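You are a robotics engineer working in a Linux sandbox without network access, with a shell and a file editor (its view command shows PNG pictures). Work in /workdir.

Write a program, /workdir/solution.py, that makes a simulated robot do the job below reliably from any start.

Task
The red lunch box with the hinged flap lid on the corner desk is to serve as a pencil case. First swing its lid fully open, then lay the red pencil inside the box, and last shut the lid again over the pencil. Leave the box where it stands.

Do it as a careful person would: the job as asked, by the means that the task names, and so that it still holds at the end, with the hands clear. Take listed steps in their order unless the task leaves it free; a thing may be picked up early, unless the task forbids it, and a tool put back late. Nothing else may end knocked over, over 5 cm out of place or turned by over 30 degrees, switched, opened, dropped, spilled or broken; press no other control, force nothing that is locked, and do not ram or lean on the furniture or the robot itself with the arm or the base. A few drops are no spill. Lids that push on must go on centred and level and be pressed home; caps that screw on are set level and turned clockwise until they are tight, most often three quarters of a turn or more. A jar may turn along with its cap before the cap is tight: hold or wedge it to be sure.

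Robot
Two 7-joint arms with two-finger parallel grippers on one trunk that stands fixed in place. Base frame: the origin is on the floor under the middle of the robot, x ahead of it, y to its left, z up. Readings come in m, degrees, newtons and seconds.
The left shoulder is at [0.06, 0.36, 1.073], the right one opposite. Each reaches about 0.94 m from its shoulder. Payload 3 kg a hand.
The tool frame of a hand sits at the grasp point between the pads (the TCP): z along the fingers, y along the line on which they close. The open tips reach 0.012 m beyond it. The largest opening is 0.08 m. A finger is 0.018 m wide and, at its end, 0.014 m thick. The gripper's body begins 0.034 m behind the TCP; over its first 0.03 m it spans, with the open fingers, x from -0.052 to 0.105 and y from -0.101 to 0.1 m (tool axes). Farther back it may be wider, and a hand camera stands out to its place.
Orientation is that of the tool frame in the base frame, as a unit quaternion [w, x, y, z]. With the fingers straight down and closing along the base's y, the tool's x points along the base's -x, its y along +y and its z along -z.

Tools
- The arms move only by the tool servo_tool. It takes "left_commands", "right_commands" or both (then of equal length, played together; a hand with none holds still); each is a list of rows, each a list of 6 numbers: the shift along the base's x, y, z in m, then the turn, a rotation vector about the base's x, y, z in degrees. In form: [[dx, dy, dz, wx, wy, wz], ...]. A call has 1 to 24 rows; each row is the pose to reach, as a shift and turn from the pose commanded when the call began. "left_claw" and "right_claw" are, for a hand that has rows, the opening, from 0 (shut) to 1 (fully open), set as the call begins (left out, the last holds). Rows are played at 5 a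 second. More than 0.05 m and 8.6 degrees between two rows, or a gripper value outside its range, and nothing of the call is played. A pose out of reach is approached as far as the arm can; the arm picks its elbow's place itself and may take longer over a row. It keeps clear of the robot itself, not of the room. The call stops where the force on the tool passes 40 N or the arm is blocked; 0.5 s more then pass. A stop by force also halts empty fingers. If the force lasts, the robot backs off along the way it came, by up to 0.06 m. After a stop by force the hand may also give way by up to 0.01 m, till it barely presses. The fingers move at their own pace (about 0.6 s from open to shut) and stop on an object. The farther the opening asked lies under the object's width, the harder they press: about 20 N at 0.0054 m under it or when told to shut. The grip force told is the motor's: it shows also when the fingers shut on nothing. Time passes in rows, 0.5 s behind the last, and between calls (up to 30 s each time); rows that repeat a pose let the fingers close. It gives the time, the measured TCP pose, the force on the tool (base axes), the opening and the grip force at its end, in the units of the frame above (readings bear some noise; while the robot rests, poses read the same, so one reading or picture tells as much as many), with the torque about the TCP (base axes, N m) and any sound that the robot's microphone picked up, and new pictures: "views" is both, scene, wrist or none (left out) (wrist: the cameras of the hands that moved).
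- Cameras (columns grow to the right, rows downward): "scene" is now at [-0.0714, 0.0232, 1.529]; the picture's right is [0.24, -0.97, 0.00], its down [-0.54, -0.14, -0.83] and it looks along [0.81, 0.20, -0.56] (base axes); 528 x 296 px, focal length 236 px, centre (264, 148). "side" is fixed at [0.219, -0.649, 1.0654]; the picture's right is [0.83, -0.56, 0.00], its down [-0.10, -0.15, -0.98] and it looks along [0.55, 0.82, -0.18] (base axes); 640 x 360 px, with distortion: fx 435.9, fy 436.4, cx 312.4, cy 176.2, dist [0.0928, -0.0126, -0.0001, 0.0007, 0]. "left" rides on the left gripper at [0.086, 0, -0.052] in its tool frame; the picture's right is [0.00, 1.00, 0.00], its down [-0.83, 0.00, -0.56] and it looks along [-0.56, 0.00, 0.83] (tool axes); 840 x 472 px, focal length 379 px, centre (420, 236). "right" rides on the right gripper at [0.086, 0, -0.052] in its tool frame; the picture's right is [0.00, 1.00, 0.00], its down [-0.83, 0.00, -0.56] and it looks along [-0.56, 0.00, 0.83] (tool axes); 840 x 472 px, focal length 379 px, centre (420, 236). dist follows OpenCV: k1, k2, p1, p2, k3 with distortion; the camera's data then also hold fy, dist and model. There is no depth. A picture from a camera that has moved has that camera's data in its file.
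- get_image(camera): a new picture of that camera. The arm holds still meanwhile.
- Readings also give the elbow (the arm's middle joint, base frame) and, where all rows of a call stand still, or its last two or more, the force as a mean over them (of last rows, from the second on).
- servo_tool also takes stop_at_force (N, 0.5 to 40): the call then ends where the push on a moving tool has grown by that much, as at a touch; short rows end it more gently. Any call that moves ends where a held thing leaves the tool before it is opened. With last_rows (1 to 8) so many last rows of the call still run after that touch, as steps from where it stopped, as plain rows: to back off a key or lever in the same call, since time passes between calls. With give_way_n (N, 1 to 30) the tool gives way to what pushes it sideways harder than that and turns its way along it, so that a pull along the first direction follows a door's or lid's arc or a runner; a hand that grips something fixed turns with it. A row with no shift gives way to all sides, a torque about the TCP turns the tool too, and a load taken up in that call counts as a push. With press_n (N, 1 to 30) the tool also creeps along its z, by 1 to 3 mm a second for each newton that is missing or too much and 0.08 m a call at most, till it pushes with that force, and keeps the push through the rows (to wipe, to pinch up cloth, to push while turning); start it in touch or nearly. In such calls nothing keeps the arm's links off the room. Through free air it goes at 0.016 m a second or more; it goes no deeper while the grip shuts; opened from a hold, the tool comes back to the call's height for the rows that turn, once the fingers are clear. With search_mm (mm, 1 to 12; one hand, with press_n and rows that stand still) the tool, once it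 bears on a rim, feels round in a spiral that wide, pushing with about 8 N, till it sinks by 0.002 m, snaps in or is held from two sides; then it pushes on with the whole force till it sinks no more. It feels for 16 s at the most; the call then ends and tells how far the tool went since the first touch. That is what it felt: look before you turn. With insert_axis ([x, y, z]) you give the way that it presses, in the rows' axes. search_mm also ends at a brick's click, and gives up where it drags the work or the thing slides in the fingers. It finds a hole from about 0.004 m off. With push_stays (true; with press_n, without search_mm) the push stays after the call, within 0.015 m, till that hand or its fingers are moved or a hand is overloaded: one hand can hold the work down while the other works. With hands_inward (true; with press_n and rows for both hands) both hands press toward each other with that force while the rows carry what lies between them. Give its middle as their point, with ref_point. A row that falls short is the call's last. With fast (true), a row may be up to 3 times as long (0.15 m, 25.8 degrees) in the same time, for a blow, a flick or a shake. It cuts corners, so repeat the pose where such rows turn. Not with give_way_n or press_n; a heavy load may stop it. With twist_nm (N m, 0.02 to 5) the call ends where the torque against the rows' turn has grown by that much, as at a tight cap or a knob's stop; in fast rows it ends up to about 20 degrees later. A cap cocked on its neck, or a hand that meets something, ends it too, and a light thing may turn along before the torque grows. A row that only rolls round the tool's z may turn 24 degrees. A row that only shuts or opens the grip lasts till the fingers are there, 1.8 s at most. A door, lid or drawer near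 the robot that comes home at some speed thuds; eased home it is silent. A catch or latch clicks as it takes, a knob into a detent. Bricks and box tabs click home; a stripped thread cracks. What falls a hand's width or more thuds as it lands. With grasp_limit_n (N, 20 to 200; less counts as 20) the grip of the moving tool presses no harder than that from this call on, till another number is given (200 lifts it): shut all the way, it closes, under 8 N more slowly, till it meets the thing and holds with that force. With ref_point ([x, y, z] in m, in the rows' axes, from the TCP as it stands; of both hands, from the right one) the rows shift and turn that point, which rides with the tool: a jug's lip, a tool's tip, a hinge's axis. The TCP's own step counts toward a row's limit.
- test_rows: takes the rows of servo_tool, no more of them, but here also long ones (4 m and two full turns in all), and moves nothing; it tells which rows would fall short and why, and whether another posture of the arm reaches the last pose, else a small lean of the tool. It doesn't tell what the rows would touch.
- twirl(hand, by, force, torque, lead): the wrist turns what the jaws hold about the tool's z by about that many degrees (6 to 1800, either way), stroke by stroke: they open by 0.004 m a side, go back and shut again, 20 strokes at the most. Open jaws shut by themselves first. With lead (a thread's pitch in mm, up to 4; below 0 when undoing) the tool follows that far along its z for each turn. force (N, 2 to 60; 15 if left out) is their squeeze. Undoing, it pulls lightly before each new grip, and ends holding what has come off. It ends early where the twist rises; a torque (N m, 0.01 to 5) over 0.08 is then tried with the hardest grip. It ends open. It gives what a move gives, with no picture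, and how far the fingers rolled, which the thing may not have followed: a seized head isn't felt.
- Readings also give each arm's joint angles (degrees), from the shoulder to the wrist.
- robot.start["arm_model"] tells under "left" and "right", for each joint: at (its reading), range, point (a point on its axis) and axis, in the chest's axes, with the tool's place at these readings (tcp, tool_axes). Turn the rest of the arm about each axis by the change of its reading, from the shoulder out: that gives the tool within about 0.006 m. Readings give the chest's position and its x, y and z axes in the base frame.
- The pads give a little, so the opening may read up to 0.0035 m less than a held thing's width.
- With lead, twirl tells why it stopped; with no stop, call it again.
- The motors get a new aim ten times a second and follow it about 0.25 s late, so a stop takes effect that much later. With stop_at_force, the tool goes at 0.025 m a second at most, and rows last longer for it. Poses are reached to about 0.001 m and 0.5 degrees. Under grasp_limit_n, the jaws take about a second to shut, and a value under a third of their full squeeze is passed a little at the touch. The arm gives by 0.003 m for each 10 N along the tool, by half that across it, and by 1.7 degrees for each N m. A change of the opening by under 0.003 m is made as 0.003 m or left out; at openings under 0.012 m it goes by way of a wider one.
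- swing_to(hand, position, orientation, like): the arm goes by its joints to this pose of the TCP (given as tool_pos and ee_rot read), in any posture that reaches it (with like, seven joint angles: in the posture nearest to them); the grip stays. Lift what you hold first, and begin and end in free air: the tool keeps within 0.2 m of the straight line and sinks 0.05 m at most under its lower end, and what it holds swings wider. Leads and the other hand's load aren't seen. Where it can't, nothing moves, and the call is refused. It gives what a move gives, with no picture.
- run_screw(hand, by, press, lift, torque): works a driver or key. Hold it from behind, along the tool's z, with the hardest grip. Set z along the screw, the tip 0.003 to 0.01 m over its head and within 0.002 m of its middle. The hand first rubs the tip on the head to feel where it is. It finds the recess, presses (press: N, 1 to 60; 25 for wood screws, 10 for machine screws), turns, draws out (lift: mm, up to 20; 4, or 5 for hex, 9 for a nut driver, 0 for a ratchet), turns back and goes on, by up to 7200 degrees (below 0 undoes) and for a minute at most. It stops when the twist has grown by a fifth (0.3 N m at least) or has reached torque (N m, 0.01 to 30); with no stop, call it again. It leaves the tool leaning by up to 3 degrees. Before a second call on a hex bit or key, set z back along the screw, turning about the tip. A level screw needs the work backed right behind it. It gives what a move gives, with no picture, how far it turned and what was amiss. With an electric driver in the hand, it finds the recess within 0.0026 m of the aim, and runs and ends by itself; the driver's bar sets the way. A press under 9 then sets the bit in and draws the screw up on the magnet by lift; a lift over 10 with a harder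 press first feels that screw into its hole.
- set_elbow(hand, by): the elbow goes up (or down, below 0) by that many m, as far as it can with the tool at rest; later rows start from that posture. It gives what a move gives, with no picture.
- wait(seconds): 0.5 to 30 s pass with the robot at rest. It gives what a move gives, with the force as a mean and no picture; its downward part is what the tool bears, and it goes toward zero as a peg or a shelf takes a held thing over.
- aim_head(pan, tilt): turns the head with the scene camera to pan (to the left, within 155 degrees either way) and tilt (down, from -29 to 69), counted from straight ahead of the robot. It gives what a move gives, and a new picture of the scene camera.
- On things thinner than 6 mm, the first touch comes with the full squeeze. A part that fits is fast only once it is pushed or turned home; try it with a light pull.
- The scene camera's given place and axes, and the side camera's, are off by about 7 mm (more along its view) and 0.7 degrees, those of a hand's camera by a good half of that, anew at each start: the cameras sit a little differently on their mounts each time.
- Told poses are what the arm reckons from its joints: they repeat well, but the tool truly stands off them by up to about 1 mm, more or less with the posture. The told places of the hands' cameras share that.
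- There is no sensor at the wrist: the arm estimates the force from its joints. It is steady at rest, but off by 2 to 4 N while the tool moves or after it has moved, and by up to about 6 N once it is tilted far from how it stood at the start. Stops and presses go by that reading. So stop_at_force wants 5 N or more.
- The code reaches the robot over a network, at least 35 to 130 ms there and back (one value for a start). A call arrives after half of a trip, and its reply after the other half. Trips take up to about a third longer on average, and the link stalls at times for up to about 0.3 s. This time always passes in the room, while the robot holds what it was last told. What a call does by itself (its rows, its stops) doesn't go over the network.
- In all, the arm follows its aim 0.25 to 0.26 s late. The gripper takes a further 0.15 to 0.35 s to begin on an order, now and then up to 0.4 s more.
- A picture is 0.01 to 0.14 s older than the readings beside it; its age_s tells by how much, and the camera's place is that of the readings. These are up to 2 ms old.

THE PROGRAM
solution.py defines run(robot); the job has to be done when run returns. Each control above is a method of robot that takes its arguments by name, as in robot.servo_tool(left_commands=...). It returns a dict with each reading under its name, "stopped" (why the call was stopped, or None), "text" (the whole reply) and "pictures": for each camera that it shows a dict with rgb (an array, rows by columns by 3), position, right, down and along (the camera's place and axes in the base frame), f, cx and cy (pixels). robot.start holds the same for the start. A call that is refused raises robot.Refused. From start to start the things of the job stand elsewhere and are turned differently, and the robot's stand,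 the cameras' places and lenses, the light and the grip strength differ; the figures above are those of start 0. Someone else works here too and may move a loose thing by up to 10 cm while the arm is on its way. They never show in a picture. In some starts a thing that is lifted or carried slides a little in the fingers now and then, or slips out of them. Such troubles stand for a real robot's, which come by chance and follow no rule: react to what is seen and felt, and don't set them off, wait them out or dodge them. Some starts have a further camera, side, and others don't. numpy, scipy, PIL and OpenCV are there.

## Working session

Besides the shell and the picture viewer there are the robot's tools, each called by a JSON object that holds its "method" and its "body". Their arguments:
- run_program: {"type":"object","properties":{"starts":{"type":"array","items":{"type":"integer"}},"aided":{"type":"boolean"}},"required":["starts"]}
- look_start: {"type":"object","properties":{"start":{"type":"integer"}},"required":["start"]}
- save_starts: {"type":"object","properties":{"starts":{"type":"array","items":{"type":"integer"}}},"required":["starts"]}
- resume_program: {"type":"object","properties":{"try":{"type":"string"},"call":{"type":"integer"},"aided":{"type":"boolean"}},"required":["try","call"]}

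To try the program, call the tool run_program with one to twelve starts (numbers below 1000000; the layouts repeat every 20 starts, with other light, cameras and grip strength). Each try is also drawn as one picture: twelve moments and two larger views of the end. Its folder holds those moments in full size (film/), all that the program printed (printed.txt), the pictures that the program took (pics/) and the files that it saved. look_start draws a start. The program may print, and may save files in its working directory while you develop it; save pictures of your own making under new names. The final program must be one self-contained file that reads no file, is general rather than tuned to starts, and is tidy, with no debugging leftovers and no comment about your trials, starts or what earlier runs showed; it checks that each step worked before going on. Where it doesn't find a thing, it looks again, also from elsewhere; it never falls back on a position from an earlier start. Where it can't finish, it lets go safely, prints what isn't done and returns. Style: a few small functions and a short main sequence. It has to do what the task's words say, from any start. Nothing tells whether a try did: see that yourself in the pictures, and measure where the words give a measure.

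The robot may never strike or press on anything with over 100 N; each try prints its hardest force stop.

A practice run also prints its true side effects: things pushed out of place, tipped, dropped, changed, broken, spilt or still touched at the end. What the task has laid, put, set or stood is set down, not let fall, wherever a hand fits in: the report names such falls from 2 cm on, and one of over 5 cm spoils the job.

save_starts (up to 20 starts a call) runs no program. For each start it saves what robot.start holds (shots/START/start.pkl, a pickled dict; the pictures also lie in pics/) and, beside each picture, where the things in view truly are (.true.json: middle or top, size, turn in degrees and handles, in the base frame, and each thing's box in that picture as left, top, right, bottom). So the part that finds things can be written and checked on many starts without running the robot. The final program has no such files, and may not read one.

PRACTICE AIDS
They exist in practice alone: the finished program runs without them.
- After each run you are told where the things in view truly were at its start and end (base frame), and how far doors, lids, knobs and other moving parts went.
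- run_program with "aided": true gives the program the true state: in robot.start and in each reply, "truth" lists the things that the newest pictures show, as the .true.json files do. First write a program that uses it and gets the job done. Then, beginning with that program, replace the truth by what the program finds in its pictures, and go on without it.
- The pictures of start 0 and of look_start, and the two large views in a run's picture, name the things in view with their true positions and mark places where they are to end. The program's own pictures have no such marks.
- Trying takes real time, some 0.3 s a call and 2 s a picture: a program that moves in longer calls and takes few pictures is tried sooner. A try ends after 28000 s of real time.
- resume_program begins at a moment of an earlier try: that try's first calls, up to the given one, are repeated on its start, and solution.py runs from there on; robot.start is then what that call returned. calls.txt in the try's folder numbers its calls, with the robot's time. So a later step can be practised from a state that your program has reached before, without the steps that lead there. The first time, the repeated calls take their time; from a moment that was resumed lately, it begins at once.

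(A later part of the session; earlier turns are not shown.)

{"method": "run_program", "body": {"starts": [70010,71011,72012,73013,74014,75015,76016,77017,78018,79019]}}

```text
start 70010: the program ran to its end; ended at 622 s after 353 calls; force stops 1, the hardest at 40 N; side effects: none; picture: runs/133_start70010/film.png
truly, at the start (base frame, m): lunch box lid middle [0.765, -0.197, 0.797], turned to -0.0 degrees (shut 0.0, open 105.0); pencil middle [0.764, 0.098, 0.734], turned -139.0 degrees; circuit sketch middle [0.707, 0.114, 0.73], its own corners [[0.599, 0.132, 0.73], [0.681, 0.008, 0.73], [0.814, 0.096, 0.73], [0.733, 0.22, 0.73]], 100% lying open; mug cover middle [0.965, 0.129, 0.834], turned 0.0 degrees; memory card box middle [0.819, 0.281, 0.741], turned 20.0 degrees; silver first monitor middle [1.075, 0.339, 1.245], turned to 0.0 degrees (shut 0.0, open 25.0)
truly, at the end (base frame, m): lunch box lid middle [0.683, -0.28, 0.84], turned to 105.0 degrees (shut 0.0, open 105.0); pencil middle [0.773, -0.193, 0.738], turned 105.0 degrees; lunch box top [0.761, -0.2, 0.734], turned 136.0 degrees
truly, parts that move: lunch box lid turns from 0 (shut) to 105 (open) degrees: -0 at the start, -0 to 105 on the way, 105 at the end; silver first monitor turns from 0 (shut) to 25 (open) degrees: 0 at the start, 0 to 0 on the way, 0 at the end; office chair seat turns from 0 (shut) to 360 (open) degrees: -0 at the start, -0 to -0 on the way, -0 at the end
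Once more: the box has been moved.
Once more: the box has been moved.
Once more: the box has been moved.
Once more: the box has been moved.
Once more: the box has been moved.
Once more: the box has been moved.
Once more: the box has been moved.
Once more: the box has been moved.
Once more: the box has been moved.
Not done: shutting the lid, leaving the box in its place (9 attempts have failed).

start 71011: the program ran to its end; ended at 316 s after 178 calls; force stops 0; side effects: none; picture: runs/133_start71011/film.png
truly, at the start (base frame, m): lunch box lid middle [0.677, -0.123, 0.797], turned to -0.0 degrees (shut 0.0, open 105.0); pencil middle [0.76, 0.134, 0.734], turned 123.0 degrees; lunch box middle [0.677, -0.12, 0.752], turned 6.0 degrees; circuit sketch middle [0.657, 0.114, 0.73], its own corners [[0.549, 0.132, 0.73], [0.631, 0.008, 0.73], [0.764, 0.096, 0.73], [0.683, 0.22, 0.73]], 100% lying open; timing sketch middle [0.712, -0.118, 0.73], its own corners [[0.691, -0.271, 0.73], [0.841, -0.202, 0.73], [0.732, 0.034, 0.73], [0.583, -0.035, 0.731]], 100% lying open; fleece wrap middle [0.82, -0.511, 0.79], its own corners [[1.117, -0.591, 0.765], [0.635, -0.237, 0.658], [0.739, -0.497, 0.42], [1.018, -0.633, 0.594]], 17% lying open; memory card box middle [0.769, 0.281, 0.741], turned 20.0 degrees
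truly, at the end (base frame, m): lunch box lid middle [0.674, -0.117, 0.797], turned to -0.0 degrees (shut 0.0, open 105.0); pencil middle [0.668, -0.143, 0.738], turned -176.0 degrees
truly, parts that move: lunch box lid turns from 0 (shut) to 105 (open) degrees: -0 at the start, -0 to 105 on the way, -0 at the end; office chair seat turns from 0 (shut) to 360 (open) degrees: -0 at the start, -0 to -0 on the way, -0 at the end

start 72012: the program ran to its end; ended at 314 s after 174 calls; force stops 0; side effects: none; picture: runs/133_start72012/film.png
truly, at the start (base frame, m): lunch box lid middle [0.553, -0.216, 0.797], turned to -0.0 degrees (shut 0.0, open 105.0); pencil middle [0.619, 0.006, 0.734], turned 111.0 degrees; circuit sketch middle [0.557, 0.064, 0.73], its own corners [[0.449, 0.082, 0.73], [0.531, -0.042, 0.73], [0.664, 0.046, 0.73], [0.583, 0.17, 0.73]], 100% lying open; fleece wrap middle [0.72, -0.561, 0.79], its own corners [[1.017, -0.641, 0.765], [0.535, -0.287, 0.658], [0.639, -0.547, 0.42], [0.918, -0.683, 0.594]], 17% lying open; memory card box middle [0.669, 0.231, 0.741], turned 20.0 degrees; coaster middle [0.669, 0.231, 0.732], turned 0.0 degrees; mug cover middle [0.815, 0.079, 0.834], turned 0.0 degrees; lunch box middle [0.554, -0.214, 0.752], turned -25.0 degrees; timing sketch middle [0.612, -0.168, 0.73], its own corners [[0.591, -0.321, 0.73], [0.741, -0.252, 0.73], [0.632, -0.016, 0.73], [0.483, -0.084, 0.731]], 100% lying open; mug middle [0.797, 0.082, 0.773], turned 170.0 degrees
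truly, at the end (base frame, m): lunch box lid middle [0.557, -0.21, 0.797], turned to -0.0 degrees (shut 0.0, open 105.0); pencil middle [0.541, -0.231, 0.738], turned 156.0 degrees; lunch box middle [0.559, -0.207, 0.752], turned -25.0 degrees; circuit sketch middle [0.557, 0.064, 0.73], its own corners [[0.45, 0.082, 0.73], [0.531, -0.041, 0.73], [0.665, 0.046, 0.73], [0.583, 0.17, 0.73]], 100% lying open; timing sketch middle [0.619, -0.166, 0.73], its own corners [[0.596, -0.318, 0.73], [0.747, -0.251, 0.73], [0.642, -0.013, 0.73], [0.491, -0.08, 0.731]], 100% lying open; memory card box middle [0.669, 0.231, 0.741], turned 20.0 degrees; coaster middle [0.669, 0.231, 0.732], turned 0.0 degrees
truly, parts that move: lunch box lid turns from 0 (shut) to 105 (open) degrees: -0 at the start, -0 to 105 on the way, -0 at the end; office chair seat turns from 0 (shut) to 360 (open) degrees: -0 at the start, -0 to -0 on the way, -0 at the end; silver first monitor turns from 0 (shut) to 25 (open) degrees: 0 at the start, 0 to 0 on the way, 0 at the end

start 73013: the program ran to its end; ended at 435 s after 229 calls; force stops 0; side effects: none; picture: runs/133_start73013/film.png
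truly, at the start (base frame, m): lunch box lid middle [0.771, -0.162, 0.797], turned to -0.0 degrees (shut 0.0, open 105.0); pencil middle [0.767, 0.085, 0.734], turned -50.0 degrees; circuit sketch middle [0.707, 0.064, 0.73], its own corners [[0.599, 0.082, 0.73], [0.681, -0.042, 0.73], [0.814, 0.046, 0.73], [0.733, 0.17, 0.731]], 100% lying open; memory card box middle [0.819, 0.231, 0.741], turned 20.0 degrees; lunch box middle [0.771, -0.159, 0.752], turned -10.0 degrees; coaster middle [0.819, 0.231, 0.732], turned 0.0 degrees; timing sketch middle [0.762, -0.168, 0.73], its own corners [[0.741, -0.321, 0.73], [0.891, -0.252, 0.73], [0.782, -0.016, 0.73], [0.633, -0.085, 0.731]], 100% lying open
truly, at the end (base frame, m): lunch box lid middle [0.77, -0.161, 0.797], turned to -0.0 degrees (shut 0.0, open 105.0); pencil middle [0.768, -0.193, 0.738], turned -10.0 degrees; lunch box top [0.771, -0.158, 0.734], turned -10.0 degrees
truly, parts that move: lunch box lid turns from 0 (shut) to 105 (open) degrees: -0 at the start, -0 to 105 on the way, -0 at the end; office chair seat turns from 0 (shut) to 360 (open) degrees: -0 at the start, -0 to -0 on the way, -0 at the end; silver first monitor turns from 0 (shut) to 25 (open) degrees: 0 at the start, 0 to 0 on the way, 0 at the end

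start 74014: the program ran to its end; ended at 511 s after 292 calls; force stops 1, the hardest at 40 N; side effects: none; picture: runs/133_start74014/film.png
truly, at the start (base frame, m): lunch box lid middle [0.716, -0.044, 0.797], turned to -0.0 degrees (shut 0.0, open 105.0); pencil middle [0.709, 0.283, 0.734], turned -49.0 degrees; lunch box middle [0.715, -0.046, 0.752], turned 150.0 degrees; circuit sketch middle [0.707, 0.214, 0.73], its own corners [[0.599, 0.232, 0.73], [0.681, 0.108, 0.73], [0.814, 0.196, 0.73], [0.733, 0.32, 0.73]], 100% lying open; memory card box middle [0.819, 0.381, 0.741], turned 20.0 degrees; timing sketch middle [0.762, -0.018, 0.73], its own corners [[0.741, -0.171, 0.73], [0.891, -0.102, 0.73], [0.782, 0.134, 0.73], [0.633, 0.066, 0.731]], 100% lying open; coaster middle [0.819, 0.381, 0.732], turned 0.0 degrees; mug cover middle [0.965, 0.229, 0.834], turned 0.0 degrees
truly, at the end (base frame, m): lunch box lid middle [0.715, -0.044, 0.797], turned to -0.0 degrees (shut 0.0, open 105.0); pencil middle [0.73, -0.019, 0.738], turned -30.0 degrees; lunch box top [0.714, -0.046, 0.734], turned 151.0 degrees
truly, parts that move: lunch box lid turns from 0 (shut) to 105 (open) degrees: -0 at the start, -0 to 105 on the way, -0 at the end; silver first monitor turns from 0 (shut) to 25 (open) degrees: 0 at the start, 0 to 0 on the way, 0 at the end

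start 75015: the program ran to its end; ended at 389 s after 219 calls; force stops 1, the hardest at 40 N; side effects: none; picture: runs/133_start75015/film.png
truly, at the start (base frame, m): lunch box lid middle [0.709, -0.141, 0.797], turned to -0.0 degrees (shut 0.0, open 105.0); pencil middle [0.654, 0.193, 0.734], turned -94.0 degrees; lunch box middle [0.706, -0.142, 0.752], turned 109.0 degrees; circuit sketch middle [0.657, 0.114, 0.73], its own corners [[0.549, 0.132, 0.73], [0.631, 0.008, 0.73], [0.764, 0.096, 0.73], [0.683, 0.22, 0.73]], 100% lying open; timing sketch middle [0.712, -0.118, 0.73], its own corners [[0.691, -0.271, 0.73], [0.841, -0.202, 0.73], [0.732, 0.034, 0.73], [0.583, -0.034, 0.731]], 100% lying open
truly, at the end (base frame, m): lunch box lid middle [0.706, -0.141, 0.797], turned to -0.0 degrees (shut 0.0, open 105.0); pencil middle [0.732, -0.124, 0.738], turned 112.0 degrees; circuit sketch middle [0.657, 0.113, 0.73], its own corners [[0.549, 0.131, 0.73], [0.631, 0.008, 0.73], [0.764, 0.096, 0.73], [0.683, 0.219, 0.73]], 100% lying open
truly, parts that move: lunch box lid turns from 0 (shut) to 105 (open) degrees: -0 at the start, -0 to 105 on the way, -0 at the end; office chair seat turns from 0 (shut) to 360 (open) degrees: -0 at the start, -0 to -0 on the way, -0 at the end; silver first monitor turns from 0 (shut) to 25 (open) degrees: 0 at the start, 0 to 0 on the way, 0 at the end

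start 76016: the program ran to its end; ended at 348 s after 201 calls; force stops 2, the hardest at 40 N; side effects: none; picture: runs/133_start76016/film.png
truly, at the start (base frame, m): lunch box lid middle [0.716, 0.039, 0.797], turned to -0.0 degrees (shut 0.0, open 105.0); pencil middle [0.71, 0.287, 0.734], turned 149.0 degrees; circuit sketch middle [0.707, 0.264, 0.73], its own corners [[0.599, 0.282, 0.73], [0.681, 0.158, 0.73], [0.814, 0.246, 0.73], [0.733, 0.37, 0.73]], 100% lying open; memory card box middle [0.819, 0.431, 0.741], turned 20.0 degrees; coaster middle [0.819, 0.431, 0.732], turned 0.0 degrees; lunch box middle [0.717, 0.037, 0.752], turned -155.0 degrees
truly, at the end (base frame, m): lunch box lid middle [0.718, 0.039, 0.797], turned to -0.0 degrees (shut 0.0, open 105.0); pencil middle [0.703, 0.064, 0.738], turned -154.0 degrees; lunch box top [0.719, 0.037, 0.734], turned -155.0 degrees
truly, parts that move: lunch box lid turns from 0 (shut) to 105 (open) degrees: -0 at the start, -0 to 105 on the way, -0 at the end; silver first monitor turns from 0 (shut) to 25 (open) degrees: 0 at the start, 0 to 0 on the way, 0 at the end

start 77017: the program ran to its end; ended at 553 s after 269 calls; force stops 0; side effects: none; picture: runs/133_start77017/film.png
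truly, at the start (base frame, m): lunch box lid middle [0.837, -0.017, 0.797], turned to -0.0 degrees (shut 0.0, open 105.0); pencil middle [0.678, 0.291, 0.734], turned 18.0 degrees; circuit sketch middle [0.707, 0.214, 0.73], its own corners [[0.599, 0.232, 0.73], [0.681, 0.108, 0.73], [0.814, 0.196, 0.73], [0.733, 0.32, 0.73]], 100% lying open
truly, at the end (base frame, m): lunch box lid middle [0.792, -0.167, 0.84], turned to 105.0 degrees (shut 0.0, open 105.0); pencil middle [0.821, -0.029, 0.738], turned -18.0 degrees; lunch box top [0.829, -0.061, 0.734], turned 161.0 degrees
truly, parts that move: lunch box lid turns from 0 (shut) to 105 (open) degrees: -0 at the start, -0 to 105 on the way, 105 at the end; office chair seat turns from 0 (shut) to 360 (open) degrees: -0 at the start, -0 to -0 on the way, -0 at the end; silver first monitor turns from 0 (shut) to 25 (open) degrees: 0 at the start, 0 to 0 on the way, 0 at the end
Once more: no hand finds a way there.
Once more: no hand finds a way there.
Once more: no hand finds a way there.
Once more: no hand finds a way there.
Once more: no hand finds a way there.
Once more: no hand finds a way there.
Once more: no hand finds a way there.
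Once more: no hand finds a way there.
Not done: shutting the lid, leaving the box in its place (9 attempts have failed).

start 78018: the program ran to its end; ended at 317 s after 178 calls; force stops 0; side effects: none; picture: runs/133_start78018/film.png
truly, at the start (base frame, m): lunch box lid middle [0.754, -0.211, 0.797], turned to -0.0 degrees (shut 0.0, open 105.0); pencil middle [0.746, 0.133, 0.734], turned -172.0 degrees; circuit sketch middle [0.707, 0.064, 0.73], its own corners [[0.599, 0.082, 0.73], [0.681, -0.042, 0.73], [0.814, 0.046, 0.73], [0.733, 0.17, 0.731]], 100% lying open; lunch box middle [0.753, -0.213, 0.752], turned 153.0 degrees; timing sketch middle [0.762, -0.168, 0.73], its own corners [[0.741, -0.321, 0.73], [0.891, -0.252, 0.73], [0.782, -0.016, 0.73], [0.633, -0.084, 0.731]], 100% lying open; memory card box middle [0.819, 0.231, 0.741], turned 20.0 degrees
truly, at the end (base frame, m): lunch box lid middle [0.753, -0.22, 0.797], turned to -0.0 degrees (shut 0.0, open 105.0); pencil middle [0.764, -0.197, 0.738], turned 154.0 degrees; lunch box top [0.752, -0.223, 0.734], turned 154.0 degrees
truly, parts that move: lunch box lid turns from 0 (shut) to 105 (open) degrees: -0 at the start, -0 to 105 on the way, -0 at the end; silver first monitor turns from 0 (shut) to 25 (open) degrees: 0 at the start, 0 to 0 on the way, 0 at the end; office chair seat turns from 0 (shut) to 360 (open) degrees: -0 at the start, -0 to -0 on the way, -0 at the end

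start 79019: the program ran to its end; ended at 381 s after 197 calls; force stops 0; side effects: none; picture: runs/133_start79019/film.png
truly, at the start (base frame, m): lunch box lid middle [0.695, -0.105, 0.797], turned to -0.0 degrees (shut 0.0, open 105.0); pencil middle [0.551, 0.116, 0.734], turned -130.0 degrees; circuit sketch middle [0.607, 0.164, 0.73], its own corners [[0.499, 0.182, 0.73], [0.581, 0.058, 0.73], [0.714, 0.146, 0.73], [0.633, 0.27, 0.73]], 100% lying open; mug cover middle [0.865, 0.179, 0.834], turned 0.0 degrees
truly, at the end (base frame, m): lunch box lid middle [0.698, -0.106, 0.797], turned to -0.0 degrees (shut 0.0, open 105.0); pencil middle [0.669, -0.105, 0.738], turned -91.0 degrees; lunch box top [0.701, -0.106, 0.734], turned -92.0 degrees; circuit sketch middle [0.607, 0.164, 0.73], its own corners [[0.5, 0.182, 0.73], [0.581, 0.058, 0.73], [0.715, 0.146, 0.73], [0.633, 0.27, 0.73]], 100% lying open
truly, parts that move: lunch box lid turns from 0 (shut) to 105 (open) degrees: -0 at the start, -0 to 105 on the way, -0 at the end; office chair seat turns from 0 (shut) to 360 (open) degrees: -0 at the start, -0 to -0 on the way, -0 at the end; silver first monitor turns from 0 (shut) to 25 (open) degrees: 0 at the start, 0 to 0 on the way, 0 at the end
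```

```bash
cd /workdir; cat src/h_job.py; ls runs/133_start70010 runs/133_start70010/pics | head -100
```

```text
# ---------------------------------------------------------------- the other steps

def swing_lid(rig, shutting):
    """Carries the lid to its end. If the jaws then cannot open freely, it is taken back up, where it leans off the finger."""
    box = rig.box
    arm, route = rig.set_out(rig.arms, lid_routes(box, shutting))
    rig.settle(arm, .08)
    check_box(rig, arm)
    rig.lead(arm, route.poses[1:2], step=.015)
    rig.settle(arm, .08)
    rig.lead(arm, route.poses[2:3], step=.005)
    rig.grip(arm, route.widths[0], grasp_limit_n=20)
    rig.box = Box(*box.pose, LID_OPEN)
    out = [(arm.width, state(rig))]  #DEV
    stages = list(zip(route.poses[2:-2], route.widths))
    for pose, width in stages[1:]:
        rig.lead(arm, [pose], step=.008, claw=width)
        out.append(stage(rig, arm, box))  #DEV
    idle = arm.force
    rig.grip(arm, .08)
    log('  release', idle, arm.force, arm.width)  #DEV
    if shutting and arm.force[2] - idle[2] > 5.5:
        for pose, width in stages[-1:] * 2 + stages[::-1]:
            rig.lead(arm, [pose], step=.008, claw=width)
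            log('   back', stage(rig, arm, box))  #DEV
        raise Failed('the lid has caught on a finger')
    rig.lead(arm, route.poses[-2:], step=.01)
    log('  swing', *out, state(rig))  #DEV
    rig.box = Box(*box.pose, route.angles[-1])
    park(rig, arm)
    rig.box = Box(*box.pose, LID_OPEN)


def press_lid(rig):
    arm, route = rig.set_out(rig.arms, press_routes(rig.box))
    rig.grip(arm, 0)
    rig.lead(arm, route.poses[1:2], step=.02)
    idle = arm.force[2]
    for depth in np.arange(0, .02, .003):
        moved = rig.move({arm: [shifted(route.poses[2], -depth * UP)]}, step=.001)
        log('  press', depth, arm.force, arm.pose.p[2], state(rig))  #DEV
        if not moved or 'click' in rig.reply['text'] or arm.force[2] - idle > 27:
            break
    rig.lead(arm, route.poses[1::-1], step=.02)


def slide_box(rig, goal):
    """Feels for the box from above and takes it along, on a long way so lightly that paper under it stays behind."""
    arm, route = rig.set_out(rig.arms, slide_routes(rig.box, goal))
    rig.grip(arm, route.widths[0])
    rig.lead(arm, route.poses[1:2], step=.02)
    for _ in range(3):
        if rig.move({arm: route.poses[2:3]}, step=.003):
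            break
    ease = (arm.pose.p[2] - route.poses[2].p[2] - (.0026 if rig.box.near(goal, .025, 15) else .0012)) * UP
    rig.move({arm: [shifted(pose, ease) for pose in route.poses[2:3] * 2 + route.poses[3:4]]}, step=.012)
    log('  slide', np.round(goal.pose * [1e3, 1e3, 1]), ease[2], arm.force, arm.pose.p[2], state(rig))  #DEV
    rig.lead(arm, [shifted(arm.aim, .09 * UP)], step=.015)
    rig.box = goal


def pinch_up(rig, arm, grasp):
    """Feels for what the pencil lies on and shuts the jaws just clear of it, lest they gather up paper."""
    rig.lead(arm, [shifted(grasp, .008 * UP)], step=.02)
    rig.move({arm: [shifted(grasp, -.0035 * UP)] * 3}, step=.0015)
    ground = arm.pose.p[2] - grasp.p[2]
    log('  ground', round(ground * 1e3, 1), arm.force)  #DEV
    if ground > .003:
        raise Failed('a finger has come down on something')
    rig.lead(arm, [shifted(grasp, (ground + .0015) * UP)] * 3)
    log('  clear', round((arm.pose.p[2] - grasp.p[2]) * 1e3, 1), arm.force)  #DEV
    rig.grip(arm, 0, grasp_limit_n=20)
    rig.pencil_taken = True


def carry_pencil(rig):
    """Lays the pencil in the box or, where no hand can, at a place from which the other one can."""
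    box, pencil = rig.box, find_pencil(rig)
    routes = carry_routes(box, pencil, places_in_box(box), (-12, 0, 12))
    routes += carry_routes(box, pencil, places_on_desk(box, rig.corner), (0,))
    arm, route = rig.set_out(rig.arms, routes)
    rig.settle(arm, route.widths[0])
    seen = spot_pencil(rig.look(arm.side), pencil.middle)
    log('  pencil', np.round(pencil.middle, 3), seen and np.round((seen.middle - pencil.middle) * 1e3), pen(rig))  #DEV
    if not seen or np.linalg.norm(seen.middle - pencil.middle) > .02 or abs(seen.way @ pencil.way) < .98:
        raise Failed('the pencil has been moved')
    pinch_up(rig, arm, shifted(route.poses[1], seen.middle - pencil.middle))
    for poses, step in ((route.poses[2:-1], .02), ([shifted(route.poses[-1], .01 * UP)], .015), (route.poses[-1:], .003)):
        log('  hold', arm.width, arm.force, pen(rig))  #DEV
        if not .004 < arm.width < .011:
            raise Failed('the pencil is not between the fingers')
        rig.lead(arm, poses, step=step)
    log('  down', arm.width, arm.force, pen(rig), state(rig))  #DEV
    rig.grip(arm, .016)
    rig.lead(arm, route.poses[-2:-4:-1], step=.015)


# ---------------------------------------------------------------- the job

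def lid_is_shut(rig):
    return rig.box.angle < rig.home.angle + LID_AJAR / 2


def lid_is_open(rig):
    return rig.box.angle > LID_OPEN - 3


def pencil_is_in(rig):
    return rig.pencil_taken and any(pencil_on_floor(view, rig.box) for view in rig.views)


def box_is_home(rig):
    return rig.box.near(rig.home, .012, 6)


def room_left(rig, box):
    """The least room that the hands would have, with the box there, in the steps at the lid that are still to come."""
    room = rig.plan(rig.arms, lid_routes(Box(*box.pose, LID_OPEN), shutting=True), box).room
    if room > -.03 and box.angle < 10:
        room = min(room, rig.plan(rig.arms, lid_routes(box, shutting=False), box).room)
    if room > -.03 and lid_is_shut(rig):
        room = min(room, plan_opening(rig, box)[0] + .003)
    return room


def make_room(rig):
    """Slides the box, by as little as will do, where the hands lack room or it has drifted far; True if it did."""
    box, low = rig.box, rig.box.angle < 10
    best, most = box, -1 if low and box.offset(rig.home)[0] > .052 else room_left(rig, box)
    log('  here', round(most, 3))  #DEV
    if most < (min(.008 * rig.setbacks - .006, .008) if low else -.012):
        for stand in stands(rig.home, box, rig.arms[1].points[0]):
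            worth = -1 if box.near(stand, .005, 3) else room_left(rig, stand) - .002 - 1e-4 * abs(box.offset(stand)[1])
            best, most = max((best, most), (stand, worth), key=lambda choice: choice[1])
            if most > .006:
                break
    if best is not box:
        log('  room', round(most, 3), np.round(rig.home.offset(best), 3))  #DEV
        slide_box(rig, best)
    return best is not box


def open_lid(rig):
    if rig.box.angle < 10 and make_room(rig):
        return
    if lid_is_shut(rig):
        free_catch(rig)
    else:
        swing_lid(rig, shutting=False)


def shut_lid(rig):
    if lid_is_open(rig) and make_room(rig):
        return
    if rig.box.angle < 10:
        press_lid(rig)
    else:
        swing_lid(rig, shutting=True)


def put_box_back(rig):
    slide_box(rig, rig.home)


def insist(rig, step, done, tries):
    """Takes a step and looks at the box, till the look shows that it has worked."""
    for _ in range(tries):
        if done(rig):
            return
        try:
            step(rig)
        except Failed as reason:
            log('FAILED', reason)  #DEV
            print(f'Once more: {reason}.')
            rig.setbacks += 1
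            let_go(rig)
        survey(rig)
    if not done(rig):
        raise Failed(f'{tries} attempts have failed')


def run(robot):
    rig = Rig(robot)
    steps = [('opening the lid', open_lid, lid_is_open, 16),
             ('laying the pencil in the box', carry_pencil, pencil_is_in, 6),
             ('shutting the lid', shut_lid, lid_is_shut, 9),
             ('leaving the box in its place', put_box_back, box_is_home, 4)]
    try:
        find_box(rig)
        while steps:
            insist(rig, *steps[0][1:])
            del steps[0]
    except Failed as reason:
        let_go(rig)
        print(f'Not done: {", ".join(step[0] for step in steps)} ({reason}).')
runs/133_start70010:
calls.txt
film
film.png
pics
printed.txt
solution.py

runs/133_start70010/pics:
000_left.json
000_left.png
000_right.json
000_right.png
000_scene.json
000_scene.png
000_side.json
000_side.png
002_scene.json
002_scene.png
005_left.json
005_left.png
011_right.json
011_right.png
015_right.json
015_right.png
018_right.json
018_right.png
025_right.json
025_right.png
058_right.json
058_right.png
061_right.json
061_right.png
065_right.json
065_right.png
072_right.json
072_right.png
097_right.json
097_right.png
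101_right.json
101_right.png
104_right.json
104_right.png
111_left.json
111_left.png
119_right.json
119_right.png
136_right.json
136_right.png
139_right.json
139_right.png
142_right.json
142_right.png
149_right.json
149_right.png
153_right.json
153_right.png
156_right.json
156_right.png
159_right.json
159_right.png
165_right.json
165_right.png
168_right.json
168_right.png
171_right.json
171_right.png
178_right.json
178_right.png
182_right.json
182_right.png
185_right.json
185_right.png
188_right.json
188_right.png
194_right.json
194_right.png
197_right.json
197_right.png
200_right.json
200_right.png
207_right.json
207_right.png
210_right.json
210_right.png
213_right.json
213_right.png
216_right.json
216_right.png
222_right.json
222_right.png
225_right.json
225_right.png
228_right.json
228_right.png
235_right.json
235_right.png
238_right.json
238_right.png
241_right.json
```

View /workdir/runs/133_start70010/film.png

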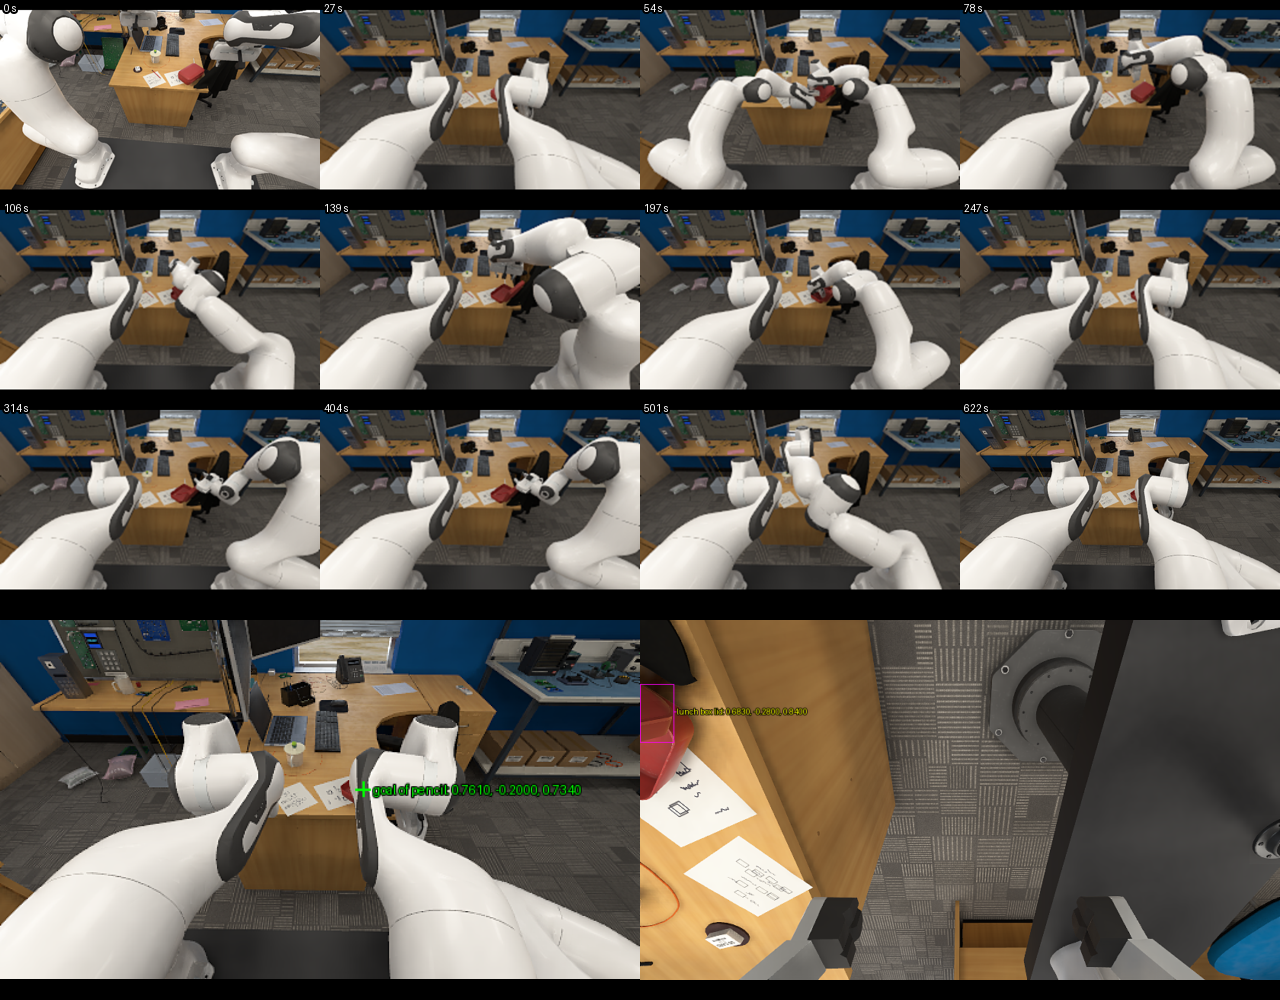

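View /workdir/runs/133_start77017/film.png

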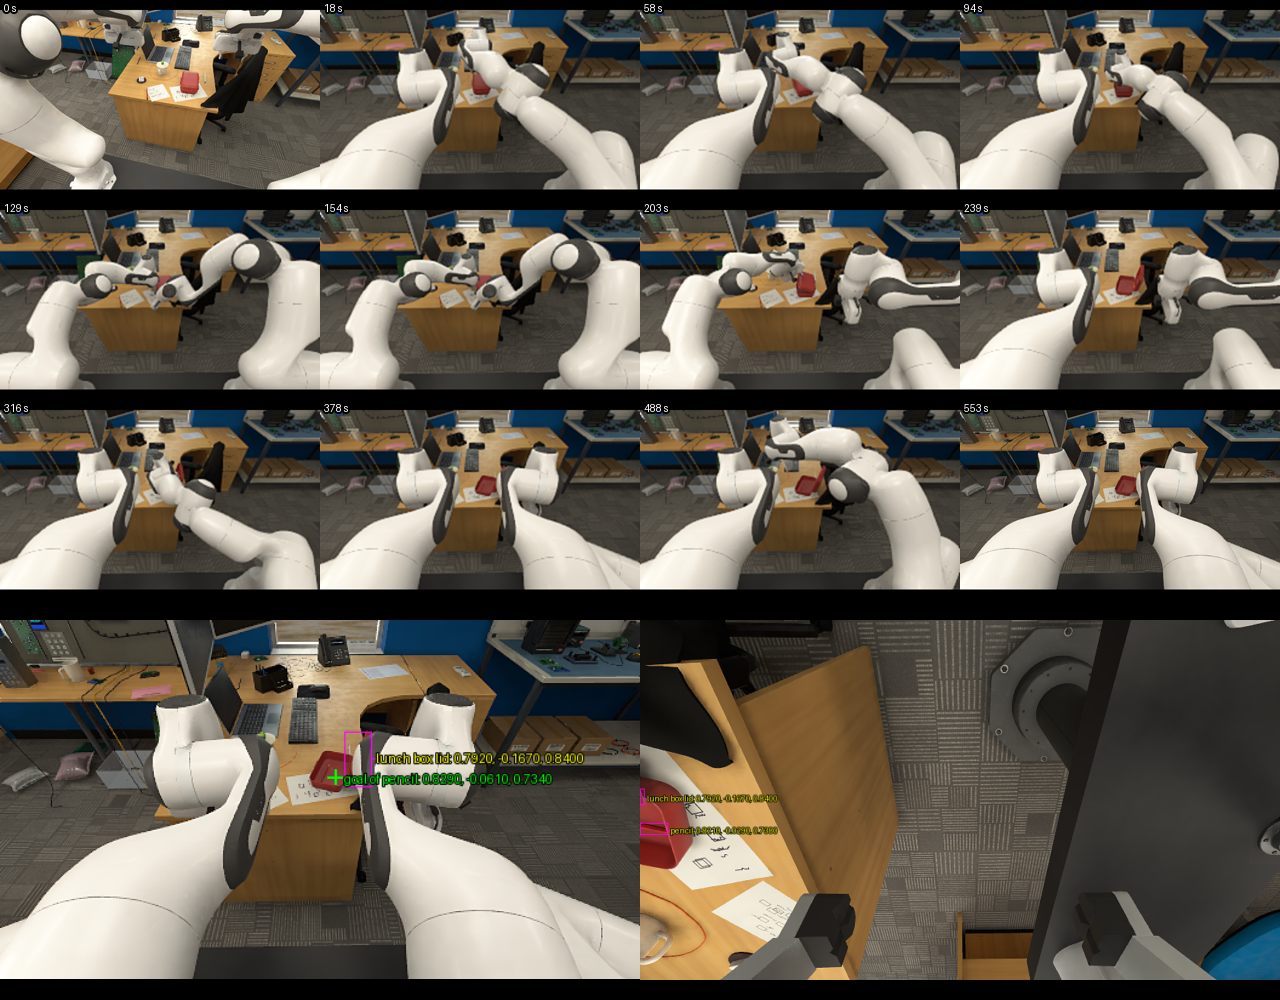

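```bash
cd /workdir; ls src; wc -l src/*; cat src/a_geo.py src/b_*.py
```

```text
a_geo.py
b_arm.py
c_routes.py
d_see.py
e_move.py
f_look.py
g_catch.py
h_job.py
z_dev.py
   93 src/a_geo.py
  127 src/b_arm.py
  182 src/c_routes.py
  157 src/d_see.py
  128 src/e_move.py
   74 src/f_look.py
   72 src/g_catch.py
  197 src/h_job.py
   32 src/z_dev.py
 1062 total
"""Open the red lunch box, lay the red pencil in it and shut it again."""
from collections import namedtuple
from itertools import product

import cv2
import numpy as np
from scipy.optimize import least_squares
from scipy.spatial import ConvexHull
from scipy.spatial.transform import Rotation

UP = np.array([0., 0., 1.])
DESK = .73
HINGE_Z, HINGE_BACK = .775, .071      # height of the hinge; how far it lies behind the box's middle
HALF_LONG, HALF_WIDE, CORNER = .105, .069, .0235
LID_THICK, LID_AJAR, LID_OPEN = .03, 2.6, 105


class Failed(Exception):
    """A step that could not be done."""


# ---------------------------------------------------------------- geometry

def unit(v):
    return np.asarray(v, float) / np.linalg.norm(v)


def turn(axis, degrees):
    return Rotation.from_rotvec(unit(axis) * degrees, degrees=True).as_matrix()


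def frame(z, x):
    """Tool axes with the fingers along z and the camera on the side of x."""
    z = unit(z)
    x = unit(x - z * np.dot(x, z))
    return np.column_stack([x, np.cross(z, x), z])


def lean(toward, degrees):
    """Turn that tips the top of an upright thing toward a level direction."""
    return turn(np.cross(UP, toward), degrees)


def block_distance(points, half, corner=0.):
    """Distance of points from a block about the origin whose upright edges are rounded."""
    d = abs(points) - half + [corner, corner, 0]
    side = np.linalg.norm(np.maximum(d[..., :2], 0), axis=-1) + np.minimum(d[..., :2].max(-1), 0) - corner
    return np.hypot(np.maximum(side, 0), np.maximum(d[..., 2], 0)) + np.minimum(np.maximum(side, d[..., 2]), 0)


def rod_distance(points, a, b):
    along = np.clip((points - a) @ (b - a) / np.dot(b - a, b - a), 0, 1)
    return np.linalg.norm(points - a - along[..., None] * (b - a), axis=-1)


class Box:
    """Where the box stands and how far its lid is open: front points from the hinge to the lip, side along the hinge."""

    def __init__(self, x, y, heading, angle=0.):
        self.pose, self.angle = np.array([x, y, heading]), angle
        self.front = turn(UP, heading)[:, 0]
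        self.side = np.cross(UP, self.front)
        self.middle = np.array([x, y, DESK])
        self.hinge = np.array([x, y, HINGE_Z]) - HINGE_BACK * self.front

    def offset(self, other):
        """How far the other box stands from this one, and by how many degrees it is turned."""
        return np.linalg.norm(other.middle - self.middle), (other.pose[2] - self.pose[2] + 180) % 360 - 180

    def near(self, other, metres, degrees):
        distance, turned = self.offset(other)
        return distance < metres and abs(turned) < degrees

    def lid_axes(self, angle):
        """Columns: from the hinge to the lip, along the hinge, out of the lid's top."""
        return lean(-self.front, angle) @ np.column_stack([self.front, self.side, UP])

    def distance(self, points, angle):
        base = (points - self.middle - .022 * UP) @ self.lid_axes(0)
        lid = (points - self.hinge) @ self.lid_axes(angle) - [HINGE_BACK, 0, LID_THICK / 2]
        return np.minimum(block_distance(base, np.array([HALF_WIDE, HALF_LONG, .022]), CORNER),
                          block_distance(lid, np.array([HALF_WIDE, HALF_LONG, LID_THICK / 2]), CORNER))


def room_distance(points, corner):
    """Distance from the desk top and the furniture around it, which is placed from the desk's near left corner."""
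    p = points - corner
    monitor = block_distance(p - [.49, -.12, .53], np.array([.355, .12, .22]))
    mug = rod_distance(p, np.array([.35, -.36, 0]), np.array([.35, -.36, .06])) - .075
    fleece = rod_distance(p, np.array([.06, -.77, -.03]), np.array([.5, -1.17, .2])) - .04
    cuff = np.linalg.norm(p - [.08, -.82, -.01], axis=-1) - .05
    chair = rod_distance(p, np.array([.28, -1.04, .15]), np.array([.56, -1.2, .22])) - .09
    return np.minimum.reduce([p[..., 2], monitor, mug, fleece, cuff, chair])


# ---------------------------------------------------------------- arms

# Balls (x, y, z, radius in the tool frame) that fill the palm, the camera and the wrist.
HAND = np.array([[0, y, z, r] for y in (-.08, -.04, 0, .04, .08) for z, r in ((-.056, .02), (-.08, .025))]
                + [[-.036, 0, -.064, .02], [.096, 0, -.066, .02], [.055, 0, -.085, .012],
                   [0, -.065, -.125, .028], [0, .065, -.125, .028]]
                + [[0, 0, z, .048] for z in (-.14, -.19, -.245)])
FINGERS = np.array([[0, y, -.006, .02] for y in (-.045, 0, .045)])
RADII = np.r_[[.085] * 4, [.07] * 4, [.06] * 2, HAND[:, 3], FINGERS[:, 3]]
BERTH = RADII + .015 * (np.arange(len(RADII)) < 10)    # the links keep wider of the other arm than the hand does
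WRIST_REACH = .719
CAMERA = np.array([.086, 0, -.052])

Pose = namedtuple('Pose', 'p R')
# A route has poses, the lid's angle at each, what speaks against it, how close the hand may come to the box,
# and the jaws' openings.
Route = namedtuple('Route', 'poses angles cost snug widths', defaults=[0, .008, None])
Pencil = namedtuple('Pencil', 'middle way')
Plan = namedtuple('Plan', 'room score arm route postures')


def shifted(pose, shift):
    return Pose(pose.p + shift, pose.R)


def twist(a, b):
    return Rotation.from_matrix(b.R @ a.R.T).as_rotvec(degrees=True)


def between(a, b, share):
    return Pose(a.p + (b.p - a.p) * share, Rotation.from_rotvec(twist(a, b) * share, degrees=True).as_matrix() @ a.R)


class Arm:
    """One arm: its kinematics for many postures at once, its readings and its commanded pose."""

    def __init__(self, start, side):
        model, chest = start['arm_model'][side], np.array(start['chest position'])
        self.side = side
        self.zero, self.axes = np.array(model['at']), np.array(model['axis'])
        self.low, self.high = np.array(model['range']).T
        self.points = chest + model['point']
        self.tool = Pose(chest + model['tcp'], np.array(model['tool_axes']).T)
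        self.read(start)
        self.aim = self.pose

    def read(self, reply):
        rotation = Rotation.from_quat(np.roll(reply[self.side + '_ee_rot'], -1))
        self.pose = Pose(np.array(reply[self.side + '_tool_pos']), rotation.as_matrix())
        self.force = np.array(reply[self.side + '_contact_force'])
        self.width = reply[self.side + '_gripper_width']
        self.joints = np.array(reply[self.side + '_joint angles'])

    def forward(self, q):
        R, shift = np.tile(np.eye(3), (len(q), 1, 1)), np.zeros((len(q), 3))
        points, axes = [], []
        for point, axis, angles in zip(self.points, self.axes, (q - self.zero).T):
            points.append(R @ point + shift)
            axes.append(R @ axis)
            R = R @ Rotation.from_rotvec(np.outer(angles, axis), degrees=True).as_matrix()
            shift = points[-1] - R @ point
        return np.stack(points, 1), np.stack(axes, 1), Pose(R @ self.tool.p + shift, R @ self.tool.R)

    def inverse(self, q, goal, rounds):
        """Postures that reach the goals with the least motion from q, and how far they miss."""
        for _ in range(rounds):
            points, axes, tool = self.forward(q)
            askew = Rotation.from_matrix(goal.R @ tool.R.transpose(0, 2, 1)).as_rotvec()
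            miss = np.hstack([goal.p - tool.p, .2 * askew])
            J = np.concatenate([np.cross(axes, tool.p[:, None] - points), .2 * axes], 2)
            step = np.degrees(J @ np.linalg.solve(J.transpose(0, 2, 1) @ J + 1e-4 * np.eye(6), miss[..., None]))
            q = np.clip(q + step[..., 0] / np.maximum(1, abs(step).max(1) / 25), self.low, self.high)
        return q, np.linalg.norm(miss, axis=1)

    def balls(self, q):
        """Middles of the balls that fill the arm; their sizes are RADII."""
        points, axes, tool = self.forward(q)
        shoulder, elbow, wrist = points[:, 1], points[:, 3], points[:, 5]
        links = [shoulder + (elbow - shoulder) * s for s in (0, .33, .67, 1)]
        links += [elbow + (wrist - elbow) * s for s in (.25, .5, .75, 1)]
        links += [wrist + axes[:, 5] * s for s in (-.055, .055)]
        hand = tool.p[:, None] + np.vstack([HAND, FINGERS])[:, :3] @ tool.R.transpose(0, 2, 1)
        return np.concatenate([np.stack(links, 1), hand], 1)

    def leeway(self, q, box, angle, corner, other, snug=None):
        """Room left in each posture, in m. With snug, the fingers may touch and the hand may come that much closer to the box."""
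        balls = self.balls(q)
        body = slice(-len(FINGERS) if snug else None)
        reach = WRIST_REACH - np.linalg.norm(balls[:, 7] - balls[:, 0], axis=1)
        joint = np.minimum(q - self.low, self.high - q).min(1)
        pillar = rod_distance(balls[:, 6:], self.points[0] - .4 * UP, self.points[0]) - RADII[6:] - .12
        folded = np.linalg.norm(balls[:, 10:, None] - balls[:, None, 2:6], axis=3) - RADII[10:, None] - RADII[2:6]
        apart = np.linalg.norm(balls[:, body, None] - other, axis=3) - BERTH[body, None] - BERTH
        room = (room_distance(balls, corner) - RADII)[:, body]
        near = (box.distance(balls, angle) - RADII)[:, body]
        return np.minimum.reduce([2 * reach, joint / 500, pillar.min(1), folded.min((1, 2)) + .02, apart.min((1, 2)),
                                  room.min(1), near.min(1) + (snug or -.005)])

    def plan(self, routes, box, corner, other, prefer=0, shunned=()):
        """The route, and the postures along it, that leave the most room.

        other holds the other arm's balls, prefer the worth of an elbow held out, shunned the postures not to start near.
        """
        seeds = [self.zero + [swivel, 0, -swivel, 0, 0, 0, roll] for swivel in (-80, -40, 0, 40, 80) for roll in (-170, -60, 50)]
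        seeds = np.array([self.joints] + seeds)
        chosen = np.repeat(np.arange(len(routes)), len(seeds))
        angles, snug = routes[0].angles, routes[0].snug
        order = np.arange(len(angles))[::-1 if angles[0] > angles[-1] else 1]    # postures are easier to find at a low lid
        postures, room = np.tile(seeds, (len(routes), 1))[:, None], np.full(len(chosen), .03)
        for i in order:
            goal = Pose(*(np.array(part)[chosen] for part in zip(*(route.poses[i] for route in routes))))
            q, miss = self.inverse(postures[:, -1], goal, 20 if i == order[0] else 4)
            room = np.minimum(room, self.leeway(q, box, angles[i], corner, other, snug if i else None) - 5 * miss)
            hopeful = room >= min(-.03, room.max())
            chosen, postures, room = chosen[hopeful], np.hstack([postures, q[:, None]])[hopeful], room[hopeful]
        postures = postures[:, 1 + order]
        for share in np.linspace(0, 1, 13)[2:-1]:
            way = self.joints + (postures[:, 0] - self.joints) * share
            room = np.minimum(room, self.leeway(way, box, angles[0], corner, other))
        for posture in shunned:
            room[abs(postures[:, 0] - posture).max(1) < 15] = -1
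        score = np.minimum(room, 6 * room) - np.array([route.cost for route in routes])[chosen]
        elbow_out = self.forward(postures[:, -1])[0][:, 3, 1] * np.sign(self.points[0, 1])
        best = np.argmax(score + prefer * elbow_out - abs(postures[:, 0] - self.joints).sum(1) * 1e-5)
        return Plan(room[best], score[best], self, routes[chosen[best]], postures[best])
```

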